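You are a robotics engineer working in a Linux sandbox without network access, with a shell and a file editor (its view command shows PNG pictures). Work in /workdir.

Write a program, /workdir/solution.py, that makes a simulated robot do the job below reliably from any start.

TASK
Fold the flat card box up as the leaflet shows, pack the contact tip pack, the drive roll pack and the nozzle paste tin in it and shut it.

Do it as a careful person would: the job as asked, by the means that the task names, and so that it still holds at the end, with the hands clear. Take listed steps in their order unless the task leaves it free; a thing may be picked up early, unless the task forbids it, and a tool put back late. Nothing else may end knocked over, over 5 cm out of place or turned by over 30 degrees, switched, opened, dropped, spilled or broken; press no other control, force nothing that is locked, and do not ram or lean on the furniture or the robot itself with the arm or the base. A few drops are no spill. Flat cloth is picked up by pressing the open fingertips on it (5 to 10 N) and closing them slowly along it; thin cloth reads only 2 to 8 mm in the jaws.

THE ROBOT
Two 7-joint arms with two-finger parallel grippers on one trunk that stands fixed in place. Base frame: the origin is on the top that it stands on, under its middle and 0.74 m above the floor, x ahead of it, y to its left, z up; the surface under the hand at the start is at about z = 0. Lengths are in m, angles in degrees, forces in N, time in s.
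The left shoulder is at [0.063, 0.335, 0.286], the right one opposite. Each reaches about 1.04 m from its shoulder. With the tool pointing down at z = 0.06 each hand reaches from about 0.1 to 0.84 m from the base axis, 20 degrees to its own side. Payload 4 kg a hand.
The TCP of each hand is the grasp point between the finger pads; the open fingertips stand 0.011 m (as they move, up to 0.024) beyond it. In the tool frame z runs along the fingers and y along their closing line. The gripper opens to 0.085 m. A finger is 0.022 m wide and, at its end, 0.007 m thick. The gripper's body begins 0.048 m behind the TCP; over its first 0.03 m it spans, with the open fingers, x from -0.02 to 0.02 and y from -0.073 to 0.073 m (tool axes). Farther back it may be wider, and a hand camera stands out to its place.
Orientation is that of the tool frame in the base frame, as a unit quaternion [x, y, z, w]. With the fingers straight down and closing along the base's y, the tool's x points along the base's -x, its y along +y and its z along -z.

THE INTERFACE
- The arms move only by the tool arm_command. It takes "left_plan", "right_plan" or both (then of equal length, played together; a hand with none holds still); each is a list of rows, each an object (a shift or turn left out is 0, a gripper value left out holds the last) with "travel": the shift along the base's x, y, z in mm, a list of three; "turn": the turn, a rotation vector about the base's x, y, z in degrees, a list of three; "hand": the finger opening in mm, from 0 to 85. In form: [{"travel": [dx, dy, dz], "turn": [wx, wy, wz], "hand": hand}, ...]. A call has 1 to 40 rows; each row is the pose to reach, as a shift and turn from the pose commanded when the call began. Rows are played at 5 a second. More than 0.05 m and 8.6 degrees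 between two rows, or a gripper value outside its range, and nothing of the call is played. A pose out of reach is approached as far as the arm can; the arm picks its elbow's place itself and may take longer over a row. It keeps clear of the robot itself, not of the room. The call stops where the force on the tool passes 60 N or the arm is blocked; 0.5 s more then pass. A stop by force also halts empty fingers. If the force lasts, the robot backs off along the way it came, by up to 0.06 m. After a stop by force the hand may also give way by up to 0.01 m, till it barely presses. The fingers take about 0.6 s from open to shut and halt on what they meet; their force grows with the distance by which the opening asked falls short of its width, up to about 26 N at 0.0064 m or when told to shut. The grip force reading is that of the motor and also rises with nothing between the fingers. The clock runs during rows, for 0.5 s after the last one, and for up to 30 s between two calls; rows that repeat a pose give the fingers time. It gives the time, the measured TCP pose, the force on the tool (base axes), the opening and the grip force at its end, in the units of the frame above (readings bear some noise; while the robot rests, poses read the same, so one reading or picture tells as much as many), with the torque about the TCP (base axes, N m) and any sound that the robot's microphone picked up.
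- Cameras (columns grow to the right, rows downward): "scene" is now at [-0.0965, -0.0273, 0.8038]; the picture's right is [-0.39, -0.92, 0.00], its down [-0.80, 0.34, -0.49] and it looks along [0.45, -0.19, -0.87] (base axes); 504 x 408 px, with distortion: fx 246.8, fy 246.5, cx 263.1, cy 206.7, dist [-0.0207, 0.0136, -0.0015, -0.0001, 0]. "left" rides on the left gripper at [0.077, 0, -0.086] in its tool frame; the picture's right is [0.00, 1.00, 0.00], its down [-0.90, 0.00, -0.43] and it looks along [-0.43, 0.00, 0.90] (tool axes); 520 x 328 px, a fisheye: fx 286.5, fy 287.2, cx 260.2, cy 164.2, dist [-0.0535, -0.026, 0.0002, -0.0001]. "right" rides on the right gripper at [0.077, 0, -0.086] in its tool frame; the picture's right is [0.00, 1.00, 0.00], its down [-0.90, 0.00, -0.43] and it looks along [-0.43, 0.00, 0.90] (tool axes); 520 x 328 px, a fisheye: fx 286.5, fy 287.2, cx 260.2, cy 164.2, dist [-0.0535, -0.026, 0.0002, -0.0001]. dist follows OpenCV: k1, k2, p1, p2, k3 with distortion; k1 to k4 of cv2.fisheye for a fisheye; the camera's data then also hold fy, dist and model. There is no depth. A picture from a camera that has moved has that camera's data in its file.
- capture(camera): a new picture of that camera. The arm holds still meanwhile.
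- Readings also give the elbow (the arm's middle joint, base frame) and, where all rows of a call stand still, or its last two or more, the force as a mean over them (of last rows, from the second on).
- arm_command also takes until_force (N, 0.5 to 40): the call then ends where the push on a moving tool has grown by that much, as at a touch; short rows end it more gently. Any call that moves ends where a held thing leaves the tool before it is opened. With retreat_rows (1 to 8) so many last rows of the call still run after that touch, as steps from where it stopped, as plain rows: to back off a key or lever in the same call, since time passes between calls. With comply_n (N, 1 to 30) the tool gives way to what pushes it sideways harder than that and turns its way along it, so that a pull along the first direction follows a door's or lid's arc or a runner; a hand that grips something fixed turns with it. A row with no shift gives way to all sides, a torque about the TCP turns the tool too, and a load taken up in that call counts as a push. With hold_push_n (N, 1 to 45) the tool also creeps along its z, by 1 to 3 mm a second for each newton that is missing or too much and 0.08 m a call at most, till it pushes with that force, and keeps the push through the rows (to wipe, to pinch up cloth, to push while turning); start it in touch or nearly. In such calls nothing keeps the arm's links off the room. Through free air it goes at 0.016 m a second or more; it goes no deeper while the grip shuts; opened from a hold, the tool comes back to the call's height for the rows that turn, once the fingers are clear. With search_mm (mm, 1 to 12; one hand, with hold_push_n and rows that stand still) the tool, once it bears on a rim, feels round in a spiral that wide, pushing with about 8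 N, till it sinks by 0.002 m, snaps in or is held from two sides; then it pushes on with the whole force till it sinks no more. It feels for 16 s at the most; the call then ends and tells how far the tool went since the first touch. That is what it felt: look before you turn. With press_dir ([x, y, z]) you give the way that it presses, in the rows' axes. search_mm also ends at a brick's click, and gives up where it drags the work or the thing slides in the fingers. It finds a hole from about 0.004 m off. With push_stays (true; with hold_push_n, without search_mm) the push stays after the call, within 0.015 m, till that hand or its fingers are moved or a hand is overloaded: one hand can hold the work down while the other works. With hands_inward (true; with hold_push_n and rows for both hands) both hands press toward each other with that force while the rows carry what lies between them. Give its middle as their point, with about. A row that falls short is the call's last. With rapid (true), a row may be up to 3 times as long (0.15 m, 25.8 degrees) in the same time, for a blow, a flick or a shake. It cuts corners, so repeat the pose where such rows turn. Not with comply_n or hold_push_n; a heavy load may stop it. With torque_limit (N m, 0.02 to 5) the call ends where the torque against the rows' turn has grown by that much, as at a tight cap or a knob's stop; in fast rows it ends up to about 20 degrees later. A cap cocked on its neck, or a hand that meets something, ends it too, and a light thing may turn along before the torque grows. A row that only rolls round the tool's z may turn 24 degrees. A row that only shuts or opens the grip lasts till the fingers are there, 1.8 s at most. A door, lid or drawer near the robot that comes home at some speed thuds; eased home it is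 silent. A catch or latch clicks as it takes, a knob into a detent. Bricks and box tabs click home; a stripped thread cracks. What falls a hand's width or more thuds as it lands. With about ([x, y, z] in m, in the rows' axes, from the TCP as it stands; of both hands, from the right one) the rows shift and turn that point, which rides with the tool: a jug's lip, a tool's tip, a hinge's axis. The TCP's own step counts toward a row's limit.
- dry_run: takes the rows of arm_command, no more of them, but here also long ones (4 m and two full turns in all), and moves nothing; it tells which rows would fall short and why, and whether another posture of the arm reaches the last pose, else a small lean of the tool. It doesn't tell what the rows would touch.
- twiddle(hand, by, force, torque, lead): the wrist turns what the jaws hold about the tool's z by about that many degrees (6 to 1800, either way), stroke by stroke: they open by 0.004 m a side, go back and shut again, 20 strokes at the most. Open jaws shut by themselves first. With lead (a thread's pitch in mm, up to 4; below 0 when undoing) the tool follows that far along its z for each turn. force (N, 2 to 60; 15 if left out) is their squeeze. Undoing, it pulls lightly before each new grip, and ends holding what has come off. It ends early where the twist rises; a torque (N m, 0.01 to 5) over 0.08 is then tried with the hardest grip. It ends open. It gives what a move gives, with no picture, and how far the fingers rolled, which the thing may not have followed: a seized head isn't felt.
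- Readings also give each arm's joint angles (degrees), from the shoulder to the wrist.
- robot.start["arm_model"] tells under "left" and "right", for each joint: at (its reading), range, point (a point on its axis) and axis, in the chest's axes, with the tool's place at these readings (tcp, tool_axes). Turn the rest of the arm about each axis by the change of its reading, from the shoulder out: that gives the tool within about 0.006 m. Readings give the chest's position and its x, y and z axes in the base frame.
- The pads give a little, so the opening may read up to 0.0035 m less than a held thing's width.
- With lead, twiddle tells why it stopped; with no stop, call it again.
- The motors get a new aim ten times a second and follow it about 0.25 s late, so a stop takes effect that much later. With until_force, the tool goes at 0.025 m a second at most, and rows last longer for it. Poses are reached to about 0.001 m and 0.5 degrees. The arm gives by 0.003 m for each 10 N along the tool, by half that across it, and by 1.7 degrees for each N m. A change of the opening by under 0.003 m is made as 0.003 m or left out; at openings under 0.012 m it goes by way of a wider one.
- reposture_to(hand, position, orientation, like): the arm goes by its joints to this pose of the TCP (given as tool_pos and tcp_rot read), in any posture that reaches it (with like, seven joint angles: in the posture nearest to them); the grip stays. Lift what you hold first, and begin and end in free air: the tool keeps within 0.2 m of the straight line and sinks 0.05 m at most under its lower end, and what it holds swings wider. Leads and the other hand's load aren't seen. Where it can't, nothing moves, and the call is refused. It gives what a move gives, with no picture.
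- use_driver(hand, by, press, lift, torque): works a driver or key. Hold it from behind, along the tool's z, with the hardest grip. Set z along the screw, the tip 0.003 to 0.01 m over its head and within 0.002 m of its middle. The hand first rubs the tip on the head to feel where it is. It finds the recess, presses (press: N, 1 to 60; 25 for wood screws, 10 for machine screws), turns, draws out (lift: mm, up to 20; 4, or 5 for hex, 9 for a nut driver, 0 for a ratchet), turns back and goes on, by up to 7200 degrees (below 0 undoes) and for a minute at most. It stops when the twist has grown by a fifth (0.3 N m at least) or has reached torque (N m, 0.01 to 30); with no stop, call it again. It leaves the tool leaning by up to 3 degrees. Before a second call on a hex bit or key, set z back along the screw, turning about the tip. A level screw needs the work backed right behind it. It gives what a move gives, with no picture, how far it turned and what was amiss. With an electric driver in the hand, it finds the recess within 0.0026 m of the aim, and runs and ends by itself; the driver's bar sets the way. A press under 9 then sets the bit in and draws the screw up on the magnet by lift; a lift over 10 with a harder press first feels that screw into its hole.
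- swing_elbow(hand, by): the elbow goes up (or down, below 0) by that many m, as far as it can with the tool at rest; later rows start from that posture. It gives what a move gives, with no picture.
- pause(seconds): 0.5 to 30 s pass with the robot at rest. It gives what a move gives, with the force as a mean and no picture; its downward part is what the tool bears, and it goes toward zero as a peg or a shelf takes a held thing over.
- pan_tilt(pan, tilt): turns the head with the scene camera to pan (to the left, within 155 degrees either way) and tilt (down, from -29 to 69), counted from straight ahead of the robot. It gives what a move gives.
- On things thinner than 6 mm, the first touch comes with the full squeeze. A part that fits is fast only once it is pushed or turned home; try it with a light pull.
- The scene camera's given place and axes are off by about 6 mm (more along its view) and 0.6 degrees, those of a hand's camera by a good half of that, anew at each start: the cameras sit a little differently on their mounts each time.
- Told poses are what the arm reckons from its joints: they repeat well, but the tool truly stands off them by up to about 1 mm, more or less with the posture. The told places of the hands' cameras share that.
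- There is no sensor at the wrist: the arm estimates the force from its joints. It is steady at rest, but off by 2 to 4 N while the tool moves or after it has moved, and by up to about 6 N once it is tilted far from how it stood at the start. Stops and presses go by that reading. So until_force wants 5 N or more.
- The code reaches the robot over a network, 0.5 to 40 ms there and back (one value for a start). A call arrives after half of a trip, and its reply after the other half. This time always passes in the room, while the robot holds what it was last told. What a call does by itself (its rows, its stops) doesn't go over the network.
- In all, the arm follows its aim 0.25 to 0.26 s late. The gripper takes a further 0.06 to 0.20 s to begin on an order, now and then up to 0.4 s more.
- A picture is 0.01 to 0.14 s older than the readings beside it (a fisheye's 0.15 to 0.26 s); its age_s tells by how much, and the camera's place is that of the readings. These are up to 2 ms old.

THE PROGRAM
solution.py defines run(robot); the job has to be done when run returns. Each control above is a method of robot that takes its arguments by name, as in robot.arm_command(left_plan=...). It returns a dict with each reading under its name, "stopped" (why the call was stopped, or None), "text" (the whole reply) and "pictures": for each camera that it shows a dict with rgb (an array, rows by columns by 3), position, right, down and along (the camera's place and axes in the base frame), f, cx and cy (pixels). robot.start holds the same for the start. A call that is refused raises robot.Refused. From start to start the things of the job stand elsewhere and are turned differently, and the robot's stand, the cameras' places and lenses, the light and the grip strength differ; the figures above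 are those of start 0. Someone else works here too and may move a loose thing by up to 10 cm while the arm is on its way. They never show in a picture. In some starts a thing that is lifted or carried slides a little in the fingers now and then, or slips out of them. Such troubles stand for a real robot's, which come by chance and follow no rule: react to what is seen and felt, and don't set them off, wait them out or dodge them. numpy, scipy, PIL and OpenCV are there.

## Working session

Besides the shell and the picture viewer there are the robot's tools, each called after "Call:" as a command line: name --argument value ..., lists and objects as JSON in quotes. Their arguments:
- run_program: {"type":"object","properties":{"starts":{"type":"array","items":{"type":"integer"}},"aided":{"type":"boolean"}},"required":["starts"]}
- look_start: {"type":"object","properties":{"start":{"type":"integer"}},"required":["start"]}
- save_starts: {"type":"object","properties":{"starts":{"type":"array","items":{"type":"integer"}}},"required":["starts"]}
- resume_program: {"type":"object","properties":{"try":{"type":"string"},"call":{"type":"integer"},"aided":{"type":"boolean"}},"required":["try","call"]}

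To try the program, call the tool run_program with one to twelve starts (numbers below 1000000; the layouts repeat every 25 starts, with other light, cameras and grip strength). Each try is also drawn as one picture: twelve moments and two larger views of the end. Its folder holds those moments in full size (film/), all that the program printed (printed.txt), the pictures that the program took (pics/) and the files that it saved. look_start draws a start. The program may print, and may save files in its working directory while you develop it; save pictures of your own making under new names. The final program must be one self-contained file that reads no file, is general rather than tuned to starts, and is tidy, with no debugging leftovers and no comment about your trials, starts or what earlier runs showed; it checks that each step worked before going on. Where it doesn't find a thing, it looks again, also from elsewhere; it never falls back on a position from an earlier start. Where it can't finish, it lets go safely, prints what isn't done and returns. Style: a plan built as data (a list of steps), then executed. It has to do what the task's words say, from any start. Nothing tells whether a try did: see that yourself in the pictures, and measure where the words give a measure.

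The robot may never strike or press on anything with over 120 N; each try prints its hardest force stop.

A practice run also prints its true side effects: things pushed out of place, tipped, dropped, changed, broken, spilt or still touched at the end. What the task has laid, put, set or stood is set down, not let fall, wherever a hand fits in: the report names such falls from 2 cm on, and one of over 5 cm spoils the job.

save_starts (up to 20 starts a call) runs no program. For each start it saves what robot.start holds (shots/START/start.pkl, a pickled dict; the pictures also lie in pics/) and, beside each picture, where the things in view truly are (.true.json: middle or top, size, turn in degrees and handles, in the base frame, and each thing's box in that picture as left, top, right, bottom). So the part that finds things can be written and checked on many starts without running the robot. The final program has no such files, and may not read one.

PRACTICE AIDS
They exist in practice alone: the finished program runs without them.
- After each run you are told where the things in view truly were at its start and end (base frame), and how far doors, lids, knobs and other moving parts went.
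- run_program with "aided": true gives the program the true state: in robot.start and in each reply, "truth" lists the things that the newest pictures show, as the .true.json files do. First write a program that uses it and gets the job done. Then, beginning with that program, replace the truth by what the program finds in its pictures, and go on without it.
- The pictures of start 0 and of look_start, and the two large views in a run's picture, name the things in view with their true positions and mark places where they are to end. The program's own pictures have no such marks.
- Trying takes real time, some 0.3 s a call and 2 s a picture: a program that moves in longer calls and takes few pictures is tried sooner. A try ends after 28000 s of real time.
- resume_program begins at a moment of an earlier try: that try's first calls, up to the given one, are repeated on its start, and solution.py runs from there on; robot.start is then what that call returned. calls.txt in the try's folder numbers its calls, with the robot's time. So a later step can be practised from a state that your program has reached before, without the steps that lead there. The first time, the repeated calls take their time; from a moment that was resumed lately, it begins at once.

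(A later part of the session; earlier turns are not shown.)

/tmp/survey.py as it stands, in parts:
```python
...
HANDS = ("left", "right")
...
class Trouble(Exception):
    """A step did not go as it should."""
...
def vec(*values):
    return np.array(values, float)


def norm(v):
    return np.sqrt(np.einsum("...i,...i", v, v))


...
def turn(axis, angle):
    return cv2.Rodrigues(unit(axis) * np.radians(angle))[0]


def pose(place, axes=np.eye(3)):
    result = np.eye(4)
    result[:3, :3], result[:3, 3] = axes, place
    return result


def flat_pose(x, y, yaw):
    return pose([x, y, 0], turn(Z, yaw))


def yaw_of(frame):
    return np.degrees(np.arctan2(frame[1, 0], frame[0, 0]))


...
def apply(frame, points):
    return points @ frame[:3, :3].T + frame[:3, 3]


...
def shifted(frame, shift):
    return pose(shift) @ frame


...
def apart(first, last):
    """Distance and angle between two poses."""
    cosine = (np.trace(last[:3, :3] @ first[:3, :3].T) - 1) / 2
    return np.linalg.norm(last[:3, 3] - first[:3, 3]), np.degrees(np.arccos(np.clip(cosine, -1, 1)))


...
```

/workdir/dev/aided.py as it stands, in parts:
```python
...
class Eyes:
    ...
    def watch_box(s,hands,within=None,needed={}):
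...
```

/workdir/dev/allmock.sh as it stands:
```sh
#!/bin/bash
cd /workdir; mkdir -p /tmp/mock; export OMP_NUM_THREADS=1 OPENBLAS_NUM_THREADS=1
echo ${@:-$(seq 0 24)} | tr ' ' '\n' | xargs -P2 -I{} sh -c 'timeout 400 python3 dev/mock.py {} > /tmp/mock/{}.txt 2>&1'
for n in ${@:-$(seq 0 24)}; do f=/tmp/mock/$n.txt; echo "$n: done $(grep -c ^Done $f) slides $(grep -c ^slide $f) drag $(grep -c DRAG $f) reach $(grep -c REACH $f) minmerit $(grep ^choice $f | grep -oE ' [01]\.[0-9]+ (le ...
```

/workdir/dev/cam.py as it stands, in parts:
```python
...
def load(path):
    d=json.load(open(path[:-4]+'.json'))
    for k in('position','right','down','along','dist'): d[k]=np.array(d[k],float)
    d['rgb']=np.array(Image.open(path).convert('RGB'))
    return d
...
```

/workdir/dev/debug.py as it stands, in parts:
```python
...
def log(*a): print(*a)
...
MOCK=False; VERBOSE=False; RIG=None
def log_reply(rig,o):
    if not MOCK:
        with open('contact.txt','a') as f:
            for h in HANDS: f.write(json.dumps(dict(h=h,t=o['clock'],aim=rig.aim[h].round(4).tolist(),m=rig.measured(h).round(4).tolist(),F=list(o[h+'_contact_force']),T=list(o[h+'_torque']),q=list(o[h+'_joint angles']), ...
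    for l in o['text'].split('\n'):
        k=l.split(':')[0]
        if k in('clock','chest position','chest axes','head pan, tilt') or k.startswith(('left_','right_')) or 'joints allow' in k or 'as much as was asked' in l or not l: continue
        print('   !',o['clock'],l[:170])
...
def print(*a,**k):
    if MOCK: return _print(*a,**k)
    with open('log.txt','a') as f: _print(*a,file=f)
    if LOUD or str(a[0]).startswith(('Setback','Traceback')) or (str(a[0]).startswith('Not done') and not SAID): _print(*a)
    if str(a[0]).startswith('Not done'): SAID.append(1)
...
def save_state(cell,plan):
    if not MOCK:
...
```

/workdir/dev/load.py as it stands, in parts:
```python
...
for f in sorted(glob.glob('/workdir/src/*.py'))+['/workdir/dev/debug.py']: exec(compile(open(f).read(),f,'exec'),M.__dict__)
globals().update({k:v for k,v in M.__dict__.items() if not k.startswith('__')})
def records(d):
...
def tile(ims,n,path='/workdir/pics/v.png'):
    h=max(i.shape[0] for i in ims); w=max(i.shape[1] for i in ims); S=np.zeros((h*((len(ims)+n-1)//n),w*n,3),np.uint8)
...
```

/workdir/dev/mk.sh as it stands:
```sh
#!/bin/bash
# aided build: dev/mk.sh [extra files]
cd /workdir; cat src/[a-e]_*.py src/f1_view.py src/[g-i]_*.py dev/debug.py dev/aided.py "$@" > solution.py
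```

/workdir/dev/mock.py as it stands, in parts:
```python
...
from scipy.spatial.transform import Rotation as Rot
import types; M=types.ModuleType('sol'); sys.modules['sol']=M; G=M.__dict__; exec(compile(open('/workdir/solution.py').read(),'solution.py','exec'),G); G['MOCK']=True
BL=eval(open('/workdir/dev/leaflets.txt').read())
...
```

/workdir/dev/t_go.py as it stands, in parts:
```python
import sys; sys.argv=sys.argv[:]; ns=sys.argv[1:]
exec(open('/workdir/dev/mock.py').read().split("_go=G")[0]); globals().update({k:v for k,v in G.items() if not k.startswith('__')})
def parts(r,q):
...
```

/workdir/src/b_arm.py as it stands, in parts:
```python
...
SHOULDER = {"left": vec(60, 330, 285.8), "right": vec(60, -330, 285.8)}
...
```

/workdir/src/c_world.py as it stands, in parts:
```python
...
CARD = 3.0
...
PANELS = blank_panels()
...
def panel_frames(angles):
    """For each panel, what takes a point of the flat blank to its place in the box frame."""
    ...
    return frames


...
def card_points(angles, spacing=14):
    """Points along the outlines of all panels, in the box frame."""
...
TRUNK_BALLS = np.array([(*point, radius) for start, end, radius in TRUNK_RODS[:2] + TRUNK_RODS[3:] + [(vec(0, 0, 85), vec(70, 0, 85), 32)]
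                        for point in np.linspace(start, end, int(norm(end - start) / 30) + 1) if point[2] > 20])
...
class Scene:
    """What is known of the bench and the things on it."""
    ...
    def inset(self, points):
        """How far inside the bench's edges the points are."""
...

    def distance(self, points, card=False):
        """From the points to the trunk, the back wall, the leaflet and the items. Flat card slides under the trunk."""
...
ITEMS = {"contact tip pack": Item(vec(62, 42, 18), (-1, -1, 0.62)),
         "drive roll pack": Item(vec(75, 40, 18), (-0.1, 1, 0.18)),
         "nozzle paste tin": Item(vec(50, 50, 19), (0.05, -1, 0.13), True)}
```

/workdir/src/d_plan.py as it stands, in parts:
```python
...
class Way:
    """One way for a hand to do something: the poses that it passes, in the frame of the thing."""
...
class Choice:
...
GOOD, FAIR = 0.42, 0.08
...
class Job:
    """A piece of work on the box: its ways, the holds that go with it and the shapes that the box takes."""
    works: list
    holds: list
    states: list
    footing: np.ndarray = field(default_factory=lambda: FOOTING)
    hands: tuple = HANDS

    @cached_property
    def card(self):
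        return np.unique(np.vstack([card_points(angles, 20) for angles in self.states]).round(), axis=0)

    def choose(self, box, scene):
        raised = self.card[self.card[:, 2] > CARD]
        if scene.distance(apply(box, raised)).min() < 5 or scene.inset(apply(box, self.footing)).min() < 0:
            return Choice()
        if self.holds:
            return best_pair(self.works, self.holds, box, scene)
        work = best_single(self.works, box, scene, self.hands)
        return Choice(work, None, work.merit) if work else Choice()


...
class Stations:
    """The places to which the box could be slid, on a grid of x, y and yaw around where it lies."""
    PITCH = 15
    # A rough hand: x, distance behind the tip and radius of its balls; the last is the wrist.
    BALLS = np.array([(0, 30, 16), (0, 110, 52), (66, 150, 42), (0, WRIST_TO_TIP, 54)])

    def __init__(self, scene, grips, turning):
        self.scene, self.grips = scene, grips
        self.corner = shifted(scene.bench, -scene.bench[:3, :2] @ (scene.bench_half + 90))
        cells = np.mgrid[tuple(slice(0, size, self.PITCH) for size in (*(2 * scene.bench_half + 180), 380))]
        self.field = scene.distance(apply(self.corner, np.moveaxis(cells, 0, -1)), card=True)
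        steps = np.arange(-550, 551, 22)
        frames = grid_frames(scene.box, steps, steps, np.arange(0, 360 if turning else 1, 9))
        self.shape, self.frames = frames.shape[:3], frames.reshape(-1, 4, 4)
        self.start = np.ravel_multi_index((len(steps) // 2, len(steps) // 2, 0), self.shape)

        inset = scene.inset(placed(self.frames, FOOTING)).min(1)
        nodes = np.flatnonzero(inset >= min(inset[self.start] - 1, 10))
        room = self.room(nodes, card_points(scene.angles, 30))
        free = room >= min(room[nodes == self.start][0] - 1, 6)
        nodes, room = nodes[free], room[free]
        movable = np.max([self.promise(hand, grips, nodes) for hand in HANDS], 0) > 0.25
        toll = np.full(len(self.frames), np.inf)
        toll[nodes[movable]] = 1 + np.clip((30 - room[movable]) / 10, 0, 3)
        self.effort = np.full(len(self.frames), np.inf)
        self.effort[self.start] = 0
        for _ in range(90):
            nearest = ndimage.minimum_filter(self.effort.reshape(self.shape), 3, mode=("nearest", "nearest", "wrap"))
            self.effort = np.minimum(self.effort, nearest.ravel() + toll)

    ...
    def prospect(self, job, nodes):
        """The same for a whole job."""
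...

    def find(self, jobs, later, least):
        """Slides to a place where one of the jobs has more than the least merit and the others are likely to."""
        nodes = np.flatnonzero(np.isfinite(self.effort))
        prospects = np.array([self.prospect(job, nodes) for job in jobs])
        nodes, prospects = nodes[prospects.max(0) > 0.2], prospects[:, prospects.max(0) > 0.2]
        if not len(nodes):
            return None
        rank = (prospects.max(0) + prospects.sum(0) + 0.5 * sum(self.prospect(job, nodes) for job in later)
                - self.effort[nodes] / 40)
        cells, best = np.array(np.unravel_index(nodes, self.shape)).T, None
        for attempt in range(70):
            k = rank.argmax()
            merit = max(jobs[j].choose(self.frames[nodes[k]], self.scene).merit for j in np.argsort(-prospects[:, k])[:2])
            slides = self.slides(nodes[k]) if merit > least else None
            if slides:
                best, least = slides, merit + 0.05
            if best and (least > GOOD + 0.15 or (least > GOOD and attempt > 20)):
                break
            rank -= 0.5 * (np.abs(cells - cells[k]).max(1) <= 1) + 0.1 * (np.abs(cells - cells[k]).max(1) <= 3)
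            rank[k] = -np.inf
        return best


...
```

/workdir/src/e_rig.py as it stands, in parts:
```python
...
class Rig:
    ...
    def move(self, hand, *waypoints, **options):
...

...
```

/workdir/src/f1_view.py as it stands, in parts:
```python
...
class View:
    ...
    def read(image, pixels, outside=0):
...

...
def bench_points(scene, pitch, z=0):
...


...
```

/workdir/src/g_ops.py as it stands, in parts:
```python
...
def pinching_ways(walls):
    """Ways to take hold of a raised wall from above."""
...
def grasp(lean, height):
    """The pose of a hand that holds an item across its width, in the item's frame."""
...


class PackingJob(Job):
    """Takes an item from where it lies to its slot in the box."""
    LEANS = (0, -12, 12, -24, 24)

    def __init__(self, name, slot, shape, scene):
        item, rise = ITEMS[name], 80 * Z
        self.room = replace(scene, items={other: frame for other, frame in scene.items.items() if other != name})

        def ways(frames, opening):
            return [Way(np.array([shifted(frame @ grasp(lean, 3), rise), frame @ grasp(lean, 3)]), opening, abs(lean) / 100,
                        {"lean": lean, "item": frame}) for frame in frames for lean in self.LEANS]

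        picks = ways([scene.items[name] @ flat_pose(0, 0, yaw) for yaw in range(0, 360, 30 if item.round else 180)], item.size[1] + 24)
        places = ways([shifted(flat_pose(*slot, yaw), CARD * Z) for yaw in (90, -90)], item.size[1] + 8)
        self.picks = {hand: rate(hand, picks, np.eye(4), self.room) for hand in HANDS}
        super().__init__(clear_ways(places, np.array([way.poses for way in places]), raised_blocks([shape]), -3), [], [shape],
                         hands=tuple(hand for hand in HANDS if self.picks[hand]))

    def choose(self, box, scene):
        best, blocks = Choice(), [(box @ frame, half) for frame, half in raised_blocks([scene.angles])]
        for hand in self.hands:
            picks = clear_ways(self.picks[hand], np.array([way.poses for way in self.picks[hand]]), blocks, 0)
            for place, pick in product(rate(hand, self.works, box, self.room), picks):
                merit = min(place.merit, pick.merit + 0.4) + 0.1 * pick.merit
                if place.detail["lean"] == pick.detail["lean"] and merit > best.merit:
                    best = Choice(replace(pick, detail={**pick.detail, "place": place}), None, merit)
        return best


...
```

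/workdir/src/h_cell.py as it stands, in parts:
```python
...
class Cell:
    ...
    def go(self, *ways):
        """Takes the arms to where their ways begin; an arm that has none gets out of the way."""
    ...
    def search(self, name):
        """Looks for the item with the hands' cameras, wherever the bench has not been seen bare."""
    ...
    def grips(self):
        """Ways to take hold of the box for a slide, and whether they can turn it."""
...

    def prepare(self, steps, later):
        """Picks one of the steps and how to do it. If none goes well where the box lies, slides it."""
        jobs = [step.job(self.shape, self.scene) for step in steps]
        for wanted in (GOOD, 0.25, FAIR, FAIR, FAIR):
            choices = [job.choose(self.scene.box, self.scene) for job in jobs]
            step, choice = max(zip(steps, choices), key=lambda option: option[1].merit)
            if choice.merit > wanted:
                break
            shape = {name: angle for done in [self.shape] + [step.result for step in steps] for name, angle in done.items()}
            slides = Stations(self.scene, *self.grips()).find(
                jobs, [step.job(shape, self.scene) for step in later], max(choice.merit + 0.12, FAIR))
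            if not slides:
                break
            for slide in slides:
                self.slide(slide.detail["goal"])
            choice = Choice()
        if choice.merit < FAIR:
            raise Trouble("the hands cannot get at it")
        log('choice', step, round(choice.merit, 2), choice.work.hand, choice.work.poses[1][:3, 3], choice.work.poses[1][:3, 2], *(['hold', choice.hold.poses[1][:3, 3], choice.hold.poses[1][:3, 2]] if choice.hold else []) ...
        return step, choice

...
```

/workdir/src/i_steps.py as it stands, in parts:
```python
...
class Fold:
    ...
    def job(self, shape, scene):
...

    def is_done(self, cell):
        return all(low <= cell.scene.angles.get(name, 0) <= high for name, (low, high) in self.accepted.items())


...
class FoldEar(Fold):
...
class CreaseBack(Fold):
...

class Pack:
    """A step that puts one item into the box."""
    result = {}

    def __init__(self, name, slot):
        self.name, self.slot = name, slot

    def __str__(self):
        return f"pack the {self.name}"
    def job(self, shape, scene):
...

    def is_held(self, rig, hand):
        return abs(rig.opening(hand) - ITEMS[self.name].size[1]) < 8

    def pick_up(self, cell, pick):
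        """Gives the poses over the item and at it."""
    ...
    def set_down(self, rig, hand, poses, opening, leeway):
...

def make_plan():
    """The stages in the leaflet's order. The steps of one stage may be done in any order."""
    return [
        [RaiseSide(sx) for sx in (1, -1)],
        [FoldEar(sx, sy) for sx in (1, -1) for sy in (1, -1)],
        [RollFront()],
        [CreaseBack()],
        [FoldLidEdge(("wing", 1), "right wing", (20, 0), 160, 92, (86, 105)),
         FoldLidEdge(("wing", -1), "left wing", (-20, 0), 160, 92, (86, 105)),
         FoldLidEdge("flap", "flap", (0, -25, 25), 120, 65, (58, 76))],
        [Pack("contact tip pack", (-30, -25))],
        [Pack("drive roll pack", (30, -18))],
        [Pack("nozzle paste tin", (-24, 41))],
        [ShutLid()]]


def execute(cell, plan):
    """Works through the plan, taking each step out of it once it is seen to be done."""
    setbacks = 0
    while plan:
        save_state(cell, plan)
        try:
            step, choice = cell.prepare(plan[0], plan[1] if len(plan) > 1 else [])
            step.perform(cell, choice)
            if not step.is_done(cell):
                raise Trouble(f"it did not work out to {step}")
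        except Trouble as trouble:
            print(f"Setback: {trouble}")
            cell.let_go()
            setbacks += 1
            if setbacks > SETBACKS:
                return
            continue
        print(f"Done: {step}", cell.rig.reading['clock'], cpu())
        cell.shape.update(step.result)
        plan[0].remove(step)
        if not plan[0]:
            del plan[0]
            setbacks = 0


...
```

```bash
cd /workdir; python3 - <<'E'
s=open('dev/debug.py').read()
s=s.replace("""    if not MOCK:
        with open('states.pkl','ab') as f:""","""    if True:
        with open(MOCK+'.pkl' if MOCK else 'states.pkl','ab') as f:""")
open('dev/debug.py','w').write(s)
s=open('dev/mock.py').read()
s=s.replace("G['MOCK']=True","G['MOCK']='/tmp/mock/states_'+sys.argv[1]; open(G['MOCK']+'.pkl','wb')")
open('dev/mock.py','w').write(s)
E
cat >> dev/load.py <<'E'
def states(p):
    out=[]
    with open(p,'rb') as f:
        while True:
            try: out.append(pickle.load(f))
            except Exception: return out
def plan_view(sc,boxes=(),dots=None,k=.4):
    im=np.full((int(1700*k),int(1500*k),3),255,np.uint8); P=lambda p:np.column_stack([(p[:,0]+600)*k,(850-p[:,1])*k]).astype(np.int32)
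    sq=np.array([(-1,-1,0),(1,-1,0),(1,1,0),(-1,1,0)],float)
    cv2.fillPoly(im,[P(apply(sc.bench,sq*[*sc.bench_half,0]))],(200,215,235)); cv2.fillPoly(im,[P(apply(sc.leaflet,sq*[210,96.5,0]))],(220,220,160))
    if dots is not None:
        for p in P(dots): cv2.circle(im,tuple(map(int,p)),1,(0,150,0),-1)
    for p in [vec(0,0,0),*SHOULDER.values()]: cv2.circle(im,tuple(map(int,P(p[None])[0])),int(54*k),(90,90,90),-1)
    for n,f in sc.items.items(): cv2.fillPoly(im,[P(apply(f,sq*ITEMS[n].size/2))],(200,0,200))
    for i,b in enumerate([sc.box,*boxes]):
        F=panel_frames(sc.angles)
        for n,p in PANELS.items(): cv2.polylines(im,[P(apply(b@F[n],p.outline))],True,(160,90,0) if i==0 else (255,0,0),1)
    return im
E
dev/mk.sh; timeout 300 python3 dev/mock.py 0 > /tmp/mock/0.txt 2>&1; cat > /tmp/t.py <<'E'
exec(open('/workdir/dev/load.py').read())
S=states('/tmp/mock/states_0.pkl'); s=S[-1]; sc=Scene(**s['scene']); print(s['plan'][0])
st=Stations(sc,pinching_ways([('side',1),('side',-1),'front']),True); nodes=np.flatnonzero(np.isfinite(st.effort)); job=CreaseBack().job(s['shape'],sc)
pr=st.prospect(job,nodes); print(len(nodes),(pr>.2).sum(),pr.max())
top=nodes[np.argsort(-pr)[:200:10]]
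for n in top: print(st.frames[n][:2,3].round(),round(yaw_of(st.frames[n])),round(st.effort[n]),round(float(pr[nodes==n][0]),2),round(job.choose(st.frames[n],sc).merit,2))
tile([plan_view(Scene(**S[0]['scene'])),plan_view(sc,st.frames[top[:3]],st.frames[nodes][:,:3,3])],2)
E
python3 /tmp/t.py
```

```text
(no output)
```

View /workdir/pics/v.png

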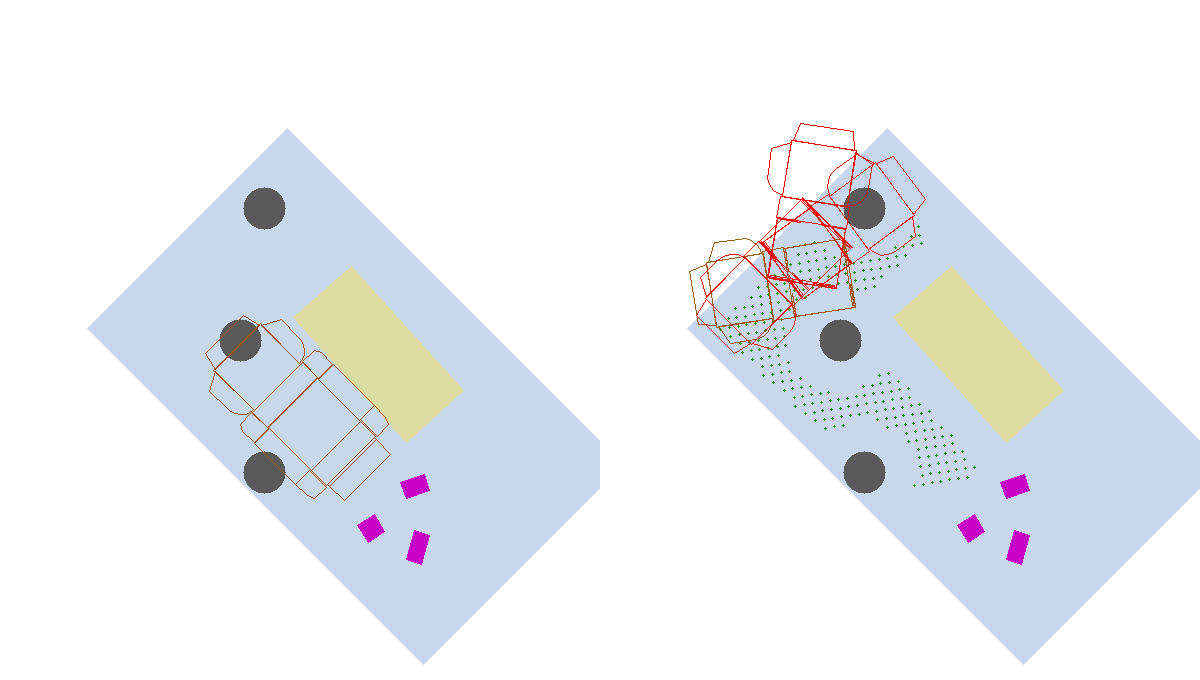

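```bash
cd /workdir; sed -i "s#^globals().update#M.MOCK='/tmp/x'\nglobals().update#" dev/load.py; dev/allmock.sh 1 3 9 16 17 20 22 | cut -c1-70; cat > dev/t_path.py <<'E'
exec(open('/workdir/dev/load.py').read())
ims=[]
for n in sys.argv[1:]:
    S=states(f'/tmp/mock/states_{n}.pkl'); sc=Scene(**S[0]['scene']); k=.27; im=plan_view(sc,k=k); P=lambda p:(int((p[0]+600)*k),int((850-p[1])*k)); last=None
    for i,s in enumerate(S):
        b=s['scene']['box']
        if last is None or apart(b,last)[0]+apart(b,last)[1]>1:
            cv2.arrowedLine(im,P(b[:,3]),P(apply(b,200*Y)),(255,0,0),1); cv2.circle(im,P(b[:,3]),3,(255,0,0),-1); cv2.putText(im,str(i),P(apply(b,230*Y)),0,.4,(0,0,0))
        last=b
    cv2.putText(im,n,(10,60),0,.7,(0,0,0)); ims.append(im[30:-10,30:-50])
tile(ims,4)
E
python3 dev/t_path.py 0 1 3 9 16 17 20 22
```

```text
1: done 15 slides 11 drag 1 reach 0 minmerit  0.52 left |  |  | mock o
3: done 15 slides 14 drag 0 reach 2 minmerit  0.48 left |  |  | mock o
9: done 15 slides 12 drag 1 reach 0 minmerit  0.67 right |  |  | mock 
16: done 15 slides 9 drag 0 reach 0 minmerit  0.6 left |  |  | mock ok
17: done 15 slides 9 drag 1 reach 0 minmerit  0.42 left |  |  | mock o
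20: done 15 slides 10 drag 1 reach 0 minmerit  0.48 right |  |  | mock
22: done 15 slides 8 drag 1 reach 2 minmerit  0.46 left |  |  | mock o
```

View /workdir/pics/v.png

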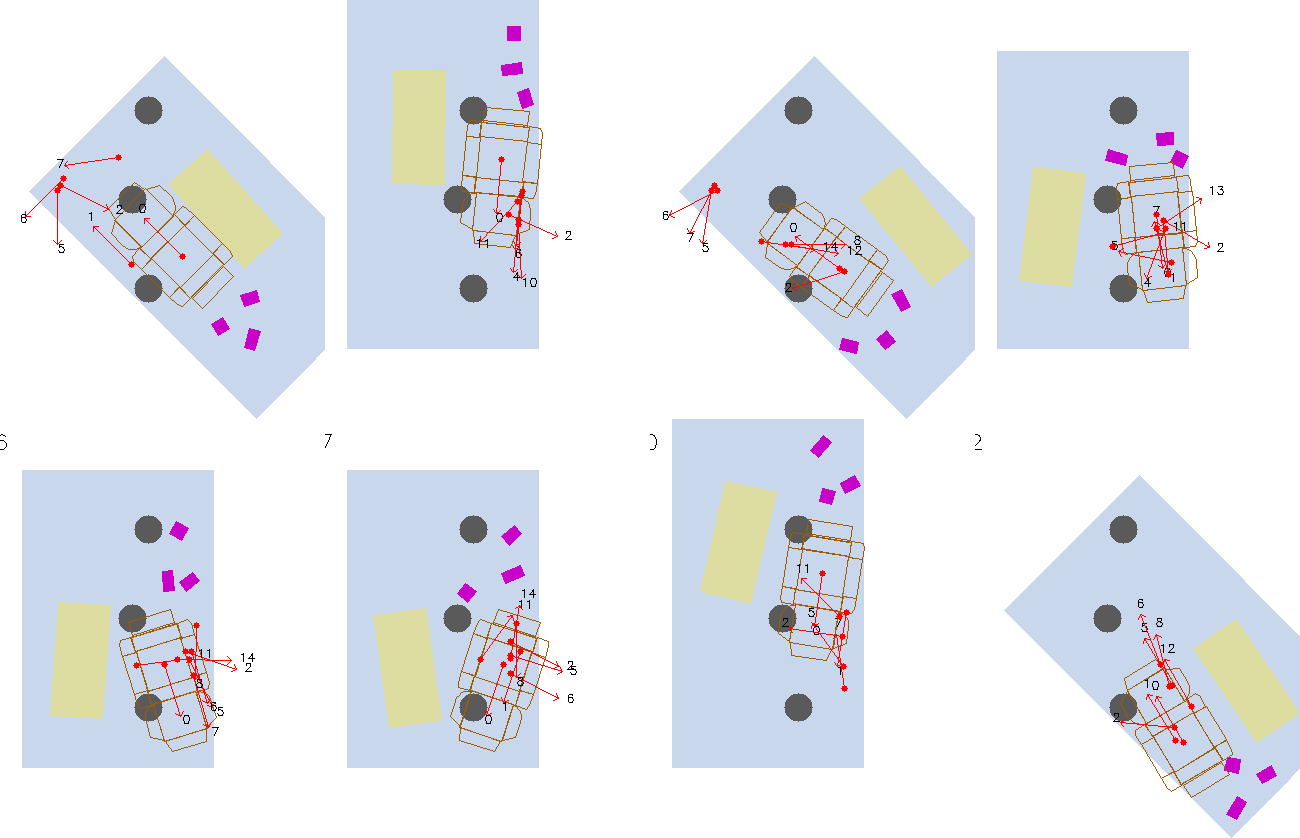

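```bash
cd /workdir; python3 - <<'E'
s=open('src/d_plan.py').read()
s=s.replace('''        nodes = np.flatnonzero(inset >= min(inset[self.start] - 1, 10))
''','''        nodes = np.flatnonzero((inset >= min(inset[self.start] - 1, 10)) & (self.frames[:, 0, 3] >= min(scene.box[0, 3] - 20, 100)))
''').replace('''"""The places to which the box could be slid, on a grid of x, y and yaw around where it lies."""''','''"""The places before the trunk to which the box could be slid, on a grid of x, y and yaw around where it lies."""''')
open('src/d_plan.py','w').write(s)

s=open('src/g_ops.py').read()
s=s.replace('''    """Takes an item from where it lies to its slot in the box."""''','''    """Takes an item from where it lies to one of some places, given in the box frame with their costs."""''')
s=s.replace("def __init__(self, name, slot, shape, scene):","def __init__(self, name, places, shape, scene):")
s=s.replace('''        def ways(frames, opening):
            return [Way(np.array([shifted(frame @ grasp(lean, 3), rise), frame @ grasp(lean, 3)]), opening, abs(lean) / 100,
                        {"lean": lean, "item": frame}) for frame in frames for lean in self.LEANS]

        picks = ways([scene.items[name] @ flat_pose(0, 0, yaw) for yaw in range(0, 360, 30 if item.round else 180)], item.size[1] + 24)
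        places = ways([shifted(flat_pose(*slot, yaw), CARD * Z) for yaw in (90, -90)], item.size[1] + 8)
''','''        def ways(frames, yaws, opening):
            frames = [(frame @ flat_pose(0, 0, yaw), cost) for (frame, cost), yaw in product(frames, yaws)]
            return [Way(np.array([shifted(frame @ grasp(lean, 3), rise), frame @ grasp(lean, 3)]), opening, cost + abs(lean) / 100,
                        {"lean": lean, "item": frame}) for (frame, cost), lean in product(frames, self.LEANS)]

        picks = ways([(scene.items[name], 0)], range(0, 360, 30 if item.round else 180), item.size[1] + 24)
        places = ways(places, (0, 180), item.size[1] + 8)
''')
open('src/g_ops.py','w').write(s)

s=open('src/i_steps.py').read()
a=s.index('class Pack:'); b=s.index('    def is_held(')
s=s[:a]+'''class Carry:
    """A step that takes an item from one place to another."""
    result = {}

    def __init__(self, name):
        self.name = name

    def perform(self, cell, choice):
        pick, place = choice.work, choice.work.detail["place"]
        origin = self.pick_up(cell, pick)
        try:
            cell.rig.move(pick.hand, origin[0], carrying=True)
            cell.go(place)
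            self.deliver(cell, place)
        except Trouble:
            if self.is_held(cell.rig, pick.hand):
                cell.go(pick)
                self.set_down(cell.rig, pick.hand, origin, pick.opening, 60)
            cell.search(self.name)
            raise

'''+s[b:]
a=s.index('    def is_done(self, cell):\n        return self.name in'); b=s.index('def make_plan')
s=s[:a]+'''
class Pack(Carry):
    def __init__(self, name, slot):
        super().__init__(name)
        self.slot = pose([*slot, CARD], turn(Z, 90))

    def __str__(self):
        return f"pack the {self.name}"

    def job(self, shape, scene):
        return PackingJob(self.name, [(self.slot, 0)], shape, scene)

    def deliver(self, cell, place):
        cell.eyes.watch_box([place.hand], within=12)
        self.set_down(cell.rig, place.hand, cell.scene.box @ place.poses, place.opening, 24)
        cell.packed[self.name] = place.detail["item"]
        cell.eyes.watch_box([place.hand])

    def is_done(self, cell):
        return self.name in cell.packed


class SetAside(Carry):
    """Moves an item that leaves too little room for the work on the box."""
    NEAR, FAR = 420, 500

    def __str__(self):
        return f"set the {self.name} aside"

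    def job(self, shape, scene):
        spots = bench_points(scene, 60)
        spots = spots[(scene.inset(spots) > 70) & (scene.distance(spots + 20 * Z) > 90) & (norm(spots - scene.box[:3, 3]) > self.FAR)]
        axes = scene.items[self.name][:3, :3]
        places = [(np.linalg.inv(scene.box) @ pose(spot, axes), norm(spot - scene.items[self.name][:3, 3]) / 2000) for spot in spots]
        return PackingJob(self.name, places, shape, scene)

    def deliver(self, cell, place):
        self.set_down(cell.rig, place.hand, cell.scene.box @ place.poses, place.opening, 8)
        cell.scene.items[self.name] = cell.scene.box @ place.detail["item"]

    def is_done(self, cell):
        return self.name in cell.scene.items


'''+s[b:]
s=s.replace('''            step, choice = cell.prepare(plan[0], plan[1] if len(plan) > 1 else [])
''','''            step, choice = cell.prepare(plan[0], plan[1] if len(plan) > 1 else [])
            if not choice.work:
                crowding = [SetAside(name) for name, frame in cell.scene.items.items() if apart(frame, cell.scene.box)[0] < SetAside.NEAR]
                if crowding and not isinstance(step, SetAside):
                    plan.insert(0, crowding)
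                    continue
                raise Trouble(f"the hands cannot get into place to {step}")
''')
open('src/i_steps.py','w').write(s)
s=open('src/h_cell.py').read()
s=s.replace('''            raise Trouble("the hands cannot get at it")
''','''            return step, Choice()
''')
open('src/h_cell.py','w').write(s)
E
dev/mk.sh; dev/allmock.sh 0 3 22 9 | cut -c1-170;  grep -E "^(slide|Done|Setb)" /tmp/mock/0.txt | cut -c1-60 | head -30
```

```text
0: done 7 slides 5 drag 1 reach 0 minmerit  0.48 left |  the hands cannot get into place to fold the right back ear in |  fold the right back ear in | mock ok 179 calls 3
3: done 15 slides 11 drag 0 reach 0 minmerit  0.45 left |  |  | mock ok 356 calls 675 s; cpu 23
22: done 15 slides 8 drag 1 reach 2 minmerit  0.46 left |  |  | mock ok 321 calls 630 s; cpu 18
9: done 15 slides 11 drag 1 reach 0 minmerit  0.45 right |  |  | mock ok 382 calls 741 s; cpu 19
slide left 0.87 [-66. -44.] 0 DRAG
Done: raise the right side 92.9 cpu 4
slide left 0.92 [-22.  22.] 72 pinch
slide left 0.87 [-14.1 -27.7] 9 pinch
Done: raise the left side 160.4 cpu 6
Done: fold the right front ear in 193.1 cpu 6
Done: fold the left front ear in 220.1 cpu 7
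slide left 0.81 [88. 22.] 45 pinch
slide left 0.87 [ -0.  -31.1] 9 pinch
Done: fold the left back ear in 288.2 cpu 10
Done: set the contact tip pack aside 316.0 cpu 13
Done: set the nozzle paste tin aside 331.8 cpu 13
Setback: the hands cannot get into place to fold the right b
Setback: the hands cannot get into place to fold the right b
Setback: the hands cannot get into place to fold the right b
```

```bash
cd /workdir; cat > /tmp/t.py <<'E'
exec(open('/workdir/dev/load.py').read())
S=states('/tmp/mock/states_0.pkl'); s=S[-1]; sc=Scene(**s['scene']); print(s['plan'][0])
st=Stations(sc,pinching_ways([('side',1),('side',-1)]),True); nodes=np.flatnonzero(np.isfinite(st.effort)); job=FoldEar(1,1).job(s['shape'],sc)
pr=st.prospect(job,nodes); print(len(nodes),(pr>.2).sum(),pr.max())
top=nodes[np.argsort(-pr)[:100:10]]
for n in top: print(st.frames[n][:2,3].round(),round(yaw_of(st.frames[n])),round(st.effort[n]),round(float(pr[nodes==n][0]),2),round(job.choose(st.frames[n],sc).merit,2))
tile([plan_view(sc,st.frames[top[:1]],st.frames[nodes][:,:3,3])[100:]],1)
E
python3 /tmp/t.py
```

```text
['fold the right back ear in']
3 0 0.0
[ 106. -200.] 180 0 0.0 -9
```

View /workdir/pics/v.png

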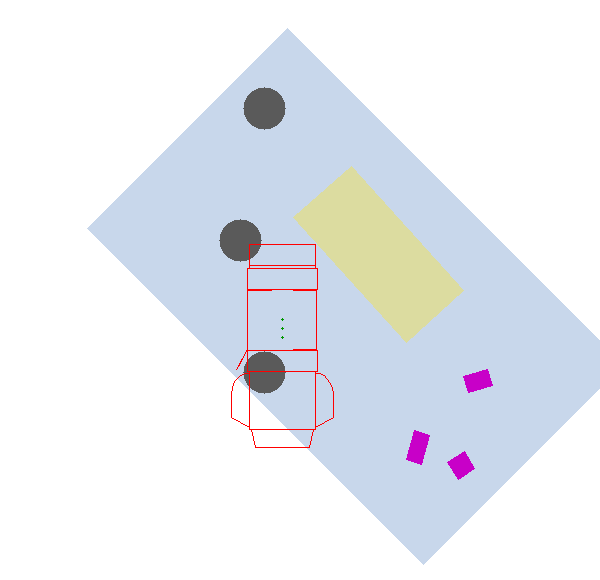

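```bash
cd /workdir; cat > dev/e.py <<'E'
_find=Stations.find
def find(s,jobs,later,least):
    out=[]
    for st in (s,Stations(replace(s.scene,items={}),s.grips,s.shape[2]>1)):
        r=_find(st,jobs,later,least); out.append(r)
        if r:
            g=r[-1].detail['goal']; n=np.argmin(np.abs(st.frames-g).sum((1,2)))
            tr=min((norm(apply(g,card_points(st.scene.angles))[card_points(st.scene.angles)[:,2]>CARD][:,None]-TRUNK_BALLS[:,:3])-TRUNK_BALLS[:,3]).min(initial=999),999)
            out.append(f"{len(r)} eff {st.effort[n]:.0f} at {g[:2,3].round()} {yaw_of(g):.0f} pr {sum(st.prospect(j,np.array([n]))[0] for j in jobs):.1f}+{sum(st.prospect(j,np.array([n]))[0] for j in later):.1f} tr {tr:.0f}")
        else: out.append('none')
    print('FIND',out[1],' || ',out[3]); return out[0]
Stations.find=find
_mp=make_plan
def make_plan(): return _mp()[:4]
E
dev/mk.sh dev/e.py; dev/allmock.sh 0 3 22 9 1 2 24 16 >/dev/null; for n in 0 3 22 9 1 2 24 16; do echo == $n; grep FIND /tmp/mock/$n.txt | cut -c6- | sed 's/\. / /g;s/\.\]/]/g;s/  */ /g'; done
```

```text
== 0
1 eff 5 at [ 170 -289] 45 pr 0.4+0.0 tr 999 || 1 eff 15 at [ 357 -475] 45 pr 1.6+2.9 tr 999
2 eff 12 at [ 170 -289] 126 pr 0.8+1.6 tr 16 || 1 eff 10 at [ 373 -367] 81 pr 0.8+3.2 tr 176
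2 eff 15 at [ 106 -200] 180 pr 0.4+0.1 tr 12 || 2 eff 12 at [ 327 -392] 99 pr 1.6+0.8 tr 78
none || none
none || none
none || none
none || none
== 3
2 eff 8 at [ 230 -268] 108 pr 0.8+2.4 tr 81 || 1 eff 8 at [ 311 -381] 108 pr 0.8+3.2 tr 46
2 eff 11 at [ 134 -114] -171 pr 1.6+0.0 tr 10 || 1 eff 7 at [ 319 -401] 99 pr 1.6+0.8 tr 68
1 eff 5 at [174 -86] 171 pr 0.8+0.8 tr 11 || 2 eff 9 at [ 288 -246] -144 pr 0.8+0.8 tr 96
4 eff 24 at [ 236 -251] 27 pr 0.8+0.8 tr 55 || 2 eff 8 at [ 258 -255] -162 pr 0.8+0.8 tr 74
1 eff 2 at [ 217 -261] 18 pr 0.8+0.0 tr 32 || 1 eff 2 at [ 217 -261] 18 pr 0.8+0.0 tr 32
== 22
1 eff 2 at [ 255 -451] 31 pr 1.6+2.4 tr 999 || 1 eff 2 at [ 259 -501] 31 pr 1.6+2.4 tr 999
2 eff 7 at [ 251 -402] 85 pr 0.8+2.4 tr 40 || 3 eff 15 at [ 262 -421] 166 pr 0.8+2.7 tr 80
2 eff 11 at [ 243 -247] 31 pr 1.6+0.8 tr 61 || 1 eff 5 at [ 353 -500] 49 pr 1.6+0.8 tr 161
1 eff 4 at [ 197 -172] 22 pr 0.8+0.8 tr 50 || 1 eff 4 at [ 197 -172] 22 pr 0.8+0.8 tr 50
1 eff 4 at [ 230 -253] 22 pr 0.8+0.0 tr 48 || 1 eff 4 at [ 230 -253] 22 pr 0.8+0.0 tr 48
== 9
1 eff 4 at [208 -77] -174 pr 1.6+2.4 tr 999 || 1 eff 2 at [225 -31] -174 pr 1.6+3.2 tr 999
2 eff 8 at [208 -77] -120 pr 0.8+3.2 tr 65 || 2 eff 8 at [208 -77] -120 pr 0.8+3.2 tr 65
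2 eff 9 at [ 216 -107] 159 pr 2.4+0.8 tr 61 || 2 eff 9 at [209 101] -39 pr 2.4+0.8 tr 30
1 eff 9 at [ 238 -233] 78 pr 1.6+0.8 tr 41 || 1 eff 4 at [ 213 -176] 123 pr 1.6+0.8 tr 87
2 eff 8 at [ 229 -276] 15 pr 0.8+0.8 tr 39 || 2 eff 8 at [ 229 -276] 15 pr 0.8+0.8 tr 39
== 1
1 eff 5 at [242 28] 174 pr 1.6+3.2 tr 999 || 1 eff 5 at [242 28] 174 pr 1.6+3.2 tr 999
3 eff 13 at [189 -55] -114 pr 0.8+3.2 tr 56 || 3 eff 13 at [189 -55] -114 pr 0.8+3.2 tr 56
2 eff 9 at [229 -72] 174 pr 2.4+0.8 tr 53 || 2 eff 9 at [229 -72] 174 pr 2.4+0.8 tr 53
1 eff 4 at [238 15] 174 pr 0.8+0.8 tr 53 || 1 eff 4 at [238 15] 174 pr 0.8+0.8 tr 53
== 2
3 eff 12 at [ 191 -216] 28 pr 2.4+0.8 tr 31 || 1 eff 6 at [ 362 -470] 55 pr 2.4+0.8 tr 158
1 eff 5 at [ 149 -138] 46 pr 1.6+0.8 tr 50 || 1 eff 5 at [ 149 -138] 46 pr 1.6+0.8 tr 50
1 eff 8 at [ 245 -292] 64 pr 0.8+0.8 tr 30 || 1 eff 8 at [ 245 -292] 64 pr 0.8+0.8 tr 30
1 eff 6 at [ 216 -253] 19 pr 0.8+0.0 tr 34 || 1 eff 6 at [ 216 -253] 19 pr 0.8+0.0 tr 34
== 24
1 eff 5 at [ 247 -380] 90 pr 0.8+2.4 tr 37 || 1 eff 8 at [ 372 -470] 63 pr 0.8+3.2 tr 200
2 eff 12 at [ 269 -468] 162 pr 1.6+0.1 tr 103 || 1 eff 5 at [ 357 -446] 63 pr 1.6+0.8 tr 157
2 eff 12 at [ 212 -287] -162 pr 0.8+0.8 tr 20 || 1 eff 5 at [ 240 -343] -162 pr 0.8+0.8 tr 29
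== 16
1 eff 6 at [ 198 -123] -109 pr 0.8+3.1 tr 34 || 1 eff 5 at [206 -75] -118 pr 0.8+3.2 tr 85
1 eff 5 at [ 211 -151] -154 pr 1.6+0.8 tr 48 || 1 eff 5 at [ 219 -130] -154 pr 1.6+0.8 tr 36
1 eff 1 at [ 221 -122] -163 pr 0.8+0.8 tr 63 || 1 eff 1 at [ 221 -122] -163 pr 0.8+0.8 tr 63
1 eff 4 at [ 226 -212] -163 pr 0.8+0.0 tr 55 || 1 eff 6 at [225 17] 170 pr 0.8+0.8 tr 38
1 eff 8 at [238 -25] 179 pr 0.8+0.0 tr 55 || 1 eff 8 at [238 -25] 179 pr 0.8+0.0 tr 55
```

```bash
cd /workdir; python3 - <<'E'
s=open('src/d_plan.py').read()
a=s.index('    def find(self, jobs'); b=s.index("        cells, best = np.array(np.unravel")
s=s[:a]+'''    def find(self, jobs, later, least, margin):
        """Slides to a place with that margin round the walls, where one of the jobs has more than the least merit."""
        nodes, card = np.flatnonzero(np.isfinite(self.effort)), card_points(self.scene.angles, 30)
        room = self.room(nodes, np.vstack([card[card[:, 2] > CARD], 60 * Z]))
        prospects = np.array([self.prospect(job, nodes) for job in jobs])
        kept = (prospects.max(0) > 0.2) & (room > margin)
        if not kept.any():
            return None
        nodes, prospects = nodes[kept], prospects[:, kept]
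        rank = (prospects.max(0) + prospects.sum(0) + 0.5 * sum(self.prospect(job, nodes) for job in later)
                + np.minimum(room[kept], 45) / 80 - self.effort[nodes] / 40)
'''+s[b:]
s=s.replace('''    hands: tuple = HANDS

    @cached''','''    hands: tuple = HANDS
    moves_with_box: bool = True

    @cached''')
open('src/d_plan.py','w').write(s)

s=open('src/h_cell.py').read()
a=s.index('    def prepare('); b=s.index("        log('choice'")
s=s[:a]+'''    def prepare(self, steps, later, choosy):
        """Picks one of the steps and how to do it. If none goes well where the box lies, slides it.

        A choosy search leaves out cramped places and awkward postures."""
        jobs, least = [step.job(self.shape, self.scene) for step in steps], 0.3 if choosy else FAIR
        for wanted in (GOOD, 0.3, least, least, least):
            choices = [job.choose(self.scene.box, self.scene) for job in jobs]
            step, choice = max(zip(steps, choices), key=lambda option: option[1].merit)
            if choice.merit > wanted or not jobs[0].moves_with_box:
                break
            shape = {name: angle for done in [self.shape] + [step.result for step in steps] for name, angle in done.items()}
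            slides = Stations(self.scene, *self.grips()).find(
                jobs, [step.job(shape, self.scene) for step in later], max(choice.merit + 0.12, least), 28 * choosy)
            if not slides:
                break
            for slide in slides:
                self.slide(slide.detail["goal"])
            choice = Choice()
        if choice.merit < least:
            return step, Choice()
'''+s[b:]
open('src/h_cell.py','w').write(s)

s=open('src/i_steps.py').read()
s=s.replace('''        return PackingJob(self.name, places, shape, scene)
''','''        job = PackingJob(self.name, places, shape, scene)
        job.moves_with_box = False
        return job
''')
a=s.index('def execute('); b=s.index('            step.perform(cell, choice)')
s=s[:a]+'''def execute(cell, plan):
    """Works through the plan, taking each step out of it once it is seen to be done."""
    setbacks, unmoved = 0, set(ITEMS)
    while plan:
        save_state(cell, plan)
        crowding = [name for name, frame in cell.scene.items.items() if isinstance(plan[0][0], Fold)
                    and name in unmoved and apart(frame, cell.scene.box)[0] < SetAside.NEAR]
        try:
            step, choice = cell.prepare(plan[0], plan[1] if len(plan) > 1 else [], bool(crowding))
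            if not choice.work and crowding:
                plan.insert(0, [SetAside(name) for name in crowding])
                unmoved -= set(crowding)
                continue
            if not choice.work and isinstance(step, SetAside):
                del plan[0]
                continue
            if not choice.work:
                raise Trouble(f"the hands cannot get into place to {step}")
'''+s[b:]
open('src/i_steps.py','w').write(s)
E
dev/mk.sh; dev/allmock.sh | cut -c1-150; grep -c "Done: set" /tmp/mock/*.txt | grep -v :0
```

```text
0: done 18 slides 3 drag 1 reach 0 minmerit  0.54 left |  |  | mock ok 326 calls 648 s; cpu 16
1: done 15 slides 11 drag 1 reach 0 minmerit  0.52 left |  |  | mock ok 379 calls 746 s; cpu 21
2: done 10 slides 5 drag 0 reach 0 minmerit  0.49 right |  the hands cannot get into place to fold the lid's right wing |  fold the lid's right wing |
3: done 15 slides 11 drag 0 reach 0 minmerit  0.62 left |  |  | mock ok 351 calls 661 s; cpu 21
4: done 12 slides 2 drag 0 reach 0 minmerit  0.48 left |  the hands cannot get into place to pack the drive roll pack |  pack the drive roll pack | mo
5: done 15 slides 8 drag 0 reach 0 minmerit  0.47 right |  |  | mock ok 326 calls 654 s; cpu 17
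6: done 15 slides 5 drag 0 reach 0 minmerit  0.46 right |  |  | mock ok 302 calls 582 s; cpu 10
7: done 15 slides 3 drag 0 reach 1 minmerit  0.55 right |  |  | mock ok 294 calls 597 s; cpu 16
8: done 15 slides 4 drag 0 reach 1 minmerit  0.46 right |  |  | mock ok 304 calls 597 s; cpu 19
9: done 15 slides 10 drag 1 reach 0 minmerit  0.46 right |  |  | mock ok 365 calls 692 s; cpu 22
10: done 15 slides 7 drag 0 reach 1 minmerit  0.45 right |  |  | mock ok 305 calls 599 s; cpu 22
11: done 15 slides 5 drag 0 reach 3 minmerit  0.5 right |  |  | mock ok 307 calls 594 s; cpu 21
12: done 15 slides 4 drag 0 reach 3 minmerit  0.52 left |  |  | mock ok 288 calls 565 s; cpu 18
13: done 15 slides 10 drag 0 reach 0 minmerit  0.42 right |  |  | mock ok 379 calls 741 s; cpu 23
14: done 15 slides 3 drag 0 reach 0 minmerit  0.43 right |  |  | mock ok 294 calls 585 s; cpu 17
15: done 15 slides 5 drag 0 reach 0 minmerit  0.58 left |  |  | mock ok 299 calls 568 s; cpu 19
16: done 15 slides 8 drag 0 reach 0 minmerit  0.6 left |  |  | mock ok 353 calls 707 s; cpu 22
17: done 15 slides 8 drag 1 reach 0 minmerit  0.42 left |  |  | mock ok 359 calls 707 s; cpu 22
18: done 15 slides 9 drag 0 reach 1 minmerit  0.46 right |  |  | mock ok 359 calls 681 s; cpu 21
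19: done 15 slides 5 drag 0 reach 0 minmerit  0.65 left |  |  | mock ok 293 calls 583 s; cpu 19
20: done 15 slides 10 drag 1 reach 0 minmerit  0.45 right |  there is no free route for the arms |  | mock ok 360 calls 705 s; cpu 42
21: done 15 slides 4 drag 1 reach 0 minmerit  0.69 left |  |  | mock ok 292 calls 597 s; cpu 15
22: done 15 slides 8 drag 1 reach 0 minmerit  0.48 left |  |  | mock ok 336 calls 662 s; cpu 22
23: done 18 slides 3 drag 0 reach 4 minmerit  0.42 left |  |  | mock ok 361 calls 731 s; cpu 41
24: done 15 slides 9 drag 0 reach 0 minmerit  0.42 left |  |  | mock ok 341 calls 655 s; cpu 23
/tmp/mock/0.txt:3
/tmp/mock/2.txt:2
/tmp/mock/23.txt:3
```

```bash
cd /workdir
cat > /tmp/t.py <<'E'
exec(open('/workdir/dev/load.py').read())
ims=[]
for n in (2,4):
    S=states(f'/tmp/mock/states_{n}.pkl'); s=S[-1]; sc=Scene(**s['scene']); print(s['plan'][0])
    st=Stations(sc,pinching_ways([('side',1),('side',-1),'front']),True); nodes=np.flatnonzero(np.isfinite(st.effort)); job=[x for p in make_plan() for x in p if str(x)==s['plan'][0][0]][0].job(s['shape'],sc)
    pr=st.prospect(job,nodes); print(len(nodes),(pr>.2).sum(),pr.max(),len(job.works),job.hands)
    top=nodes[np.argsort(-pr)[:50:10]]
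    for k in top: print(st.frames[k][:2,3].round(),round(yaw_of(st.frames[k])),round(st.effort[k]),round(float(pr[nodes==k][0]),2),round(job.choose(st.frames[k],sc).merit,2))
    ims.append(plan_view(sc,st.frames[top[:1]],st.frames[nodes][:,:3,3])[200:,150:])
tile(ims,2)
E
python3 /tmp/t.py; grep -B3 -A3 Setback /tmp/mock/20.txt | cut -c1-150
```

```text
["fold the lid's right wing", "fold the lid's left wing", "fold the lid's flap"]
8317 1993 0.8 20 ('left', 'right')
[ 411. -475.] 37 24 0.8 0.28
[ 411. -475.] 46 24 0.8 0.85
[ 404. -454.] 55 26 0.8 -9
[ 397. -433.] 55 27 0.8 -9
[ 342. -545.] 28 23 0.8 0.83
['pack the drive roll pack']
4972 0 0.0 10 ()
[ 840. -328.] 137 31 0.0 -9
[ 827. -356.] 128 28 0.0 -9
[ 791. -323.] -160 29 0.0 -9
[ 791. -323.] 164 29 0.0 -9
[ 799. -343.] -178 29 0.0 -9
   placed 40.0 [0. 0. 0.] [ 0.   0.  -1.5]
Done: pack the drive roll pack 628.1 cpu 23
choice pack the nozzle paste tin 0.73 right [167.2 455.2   7.5] [-0.1  0.4 -0.9]
Setback: there is no free route for the arms
choice pack the nozzle paste tin 0.73 right [167.2 455.2   7.5] [-0.1  0.4 -0.9]
   placed 49.99999999999999 [0. 0. 0.] [ 0.   0.  -1.5]
Done: pack the nozzle paste tin 664.3 cpu 40
```

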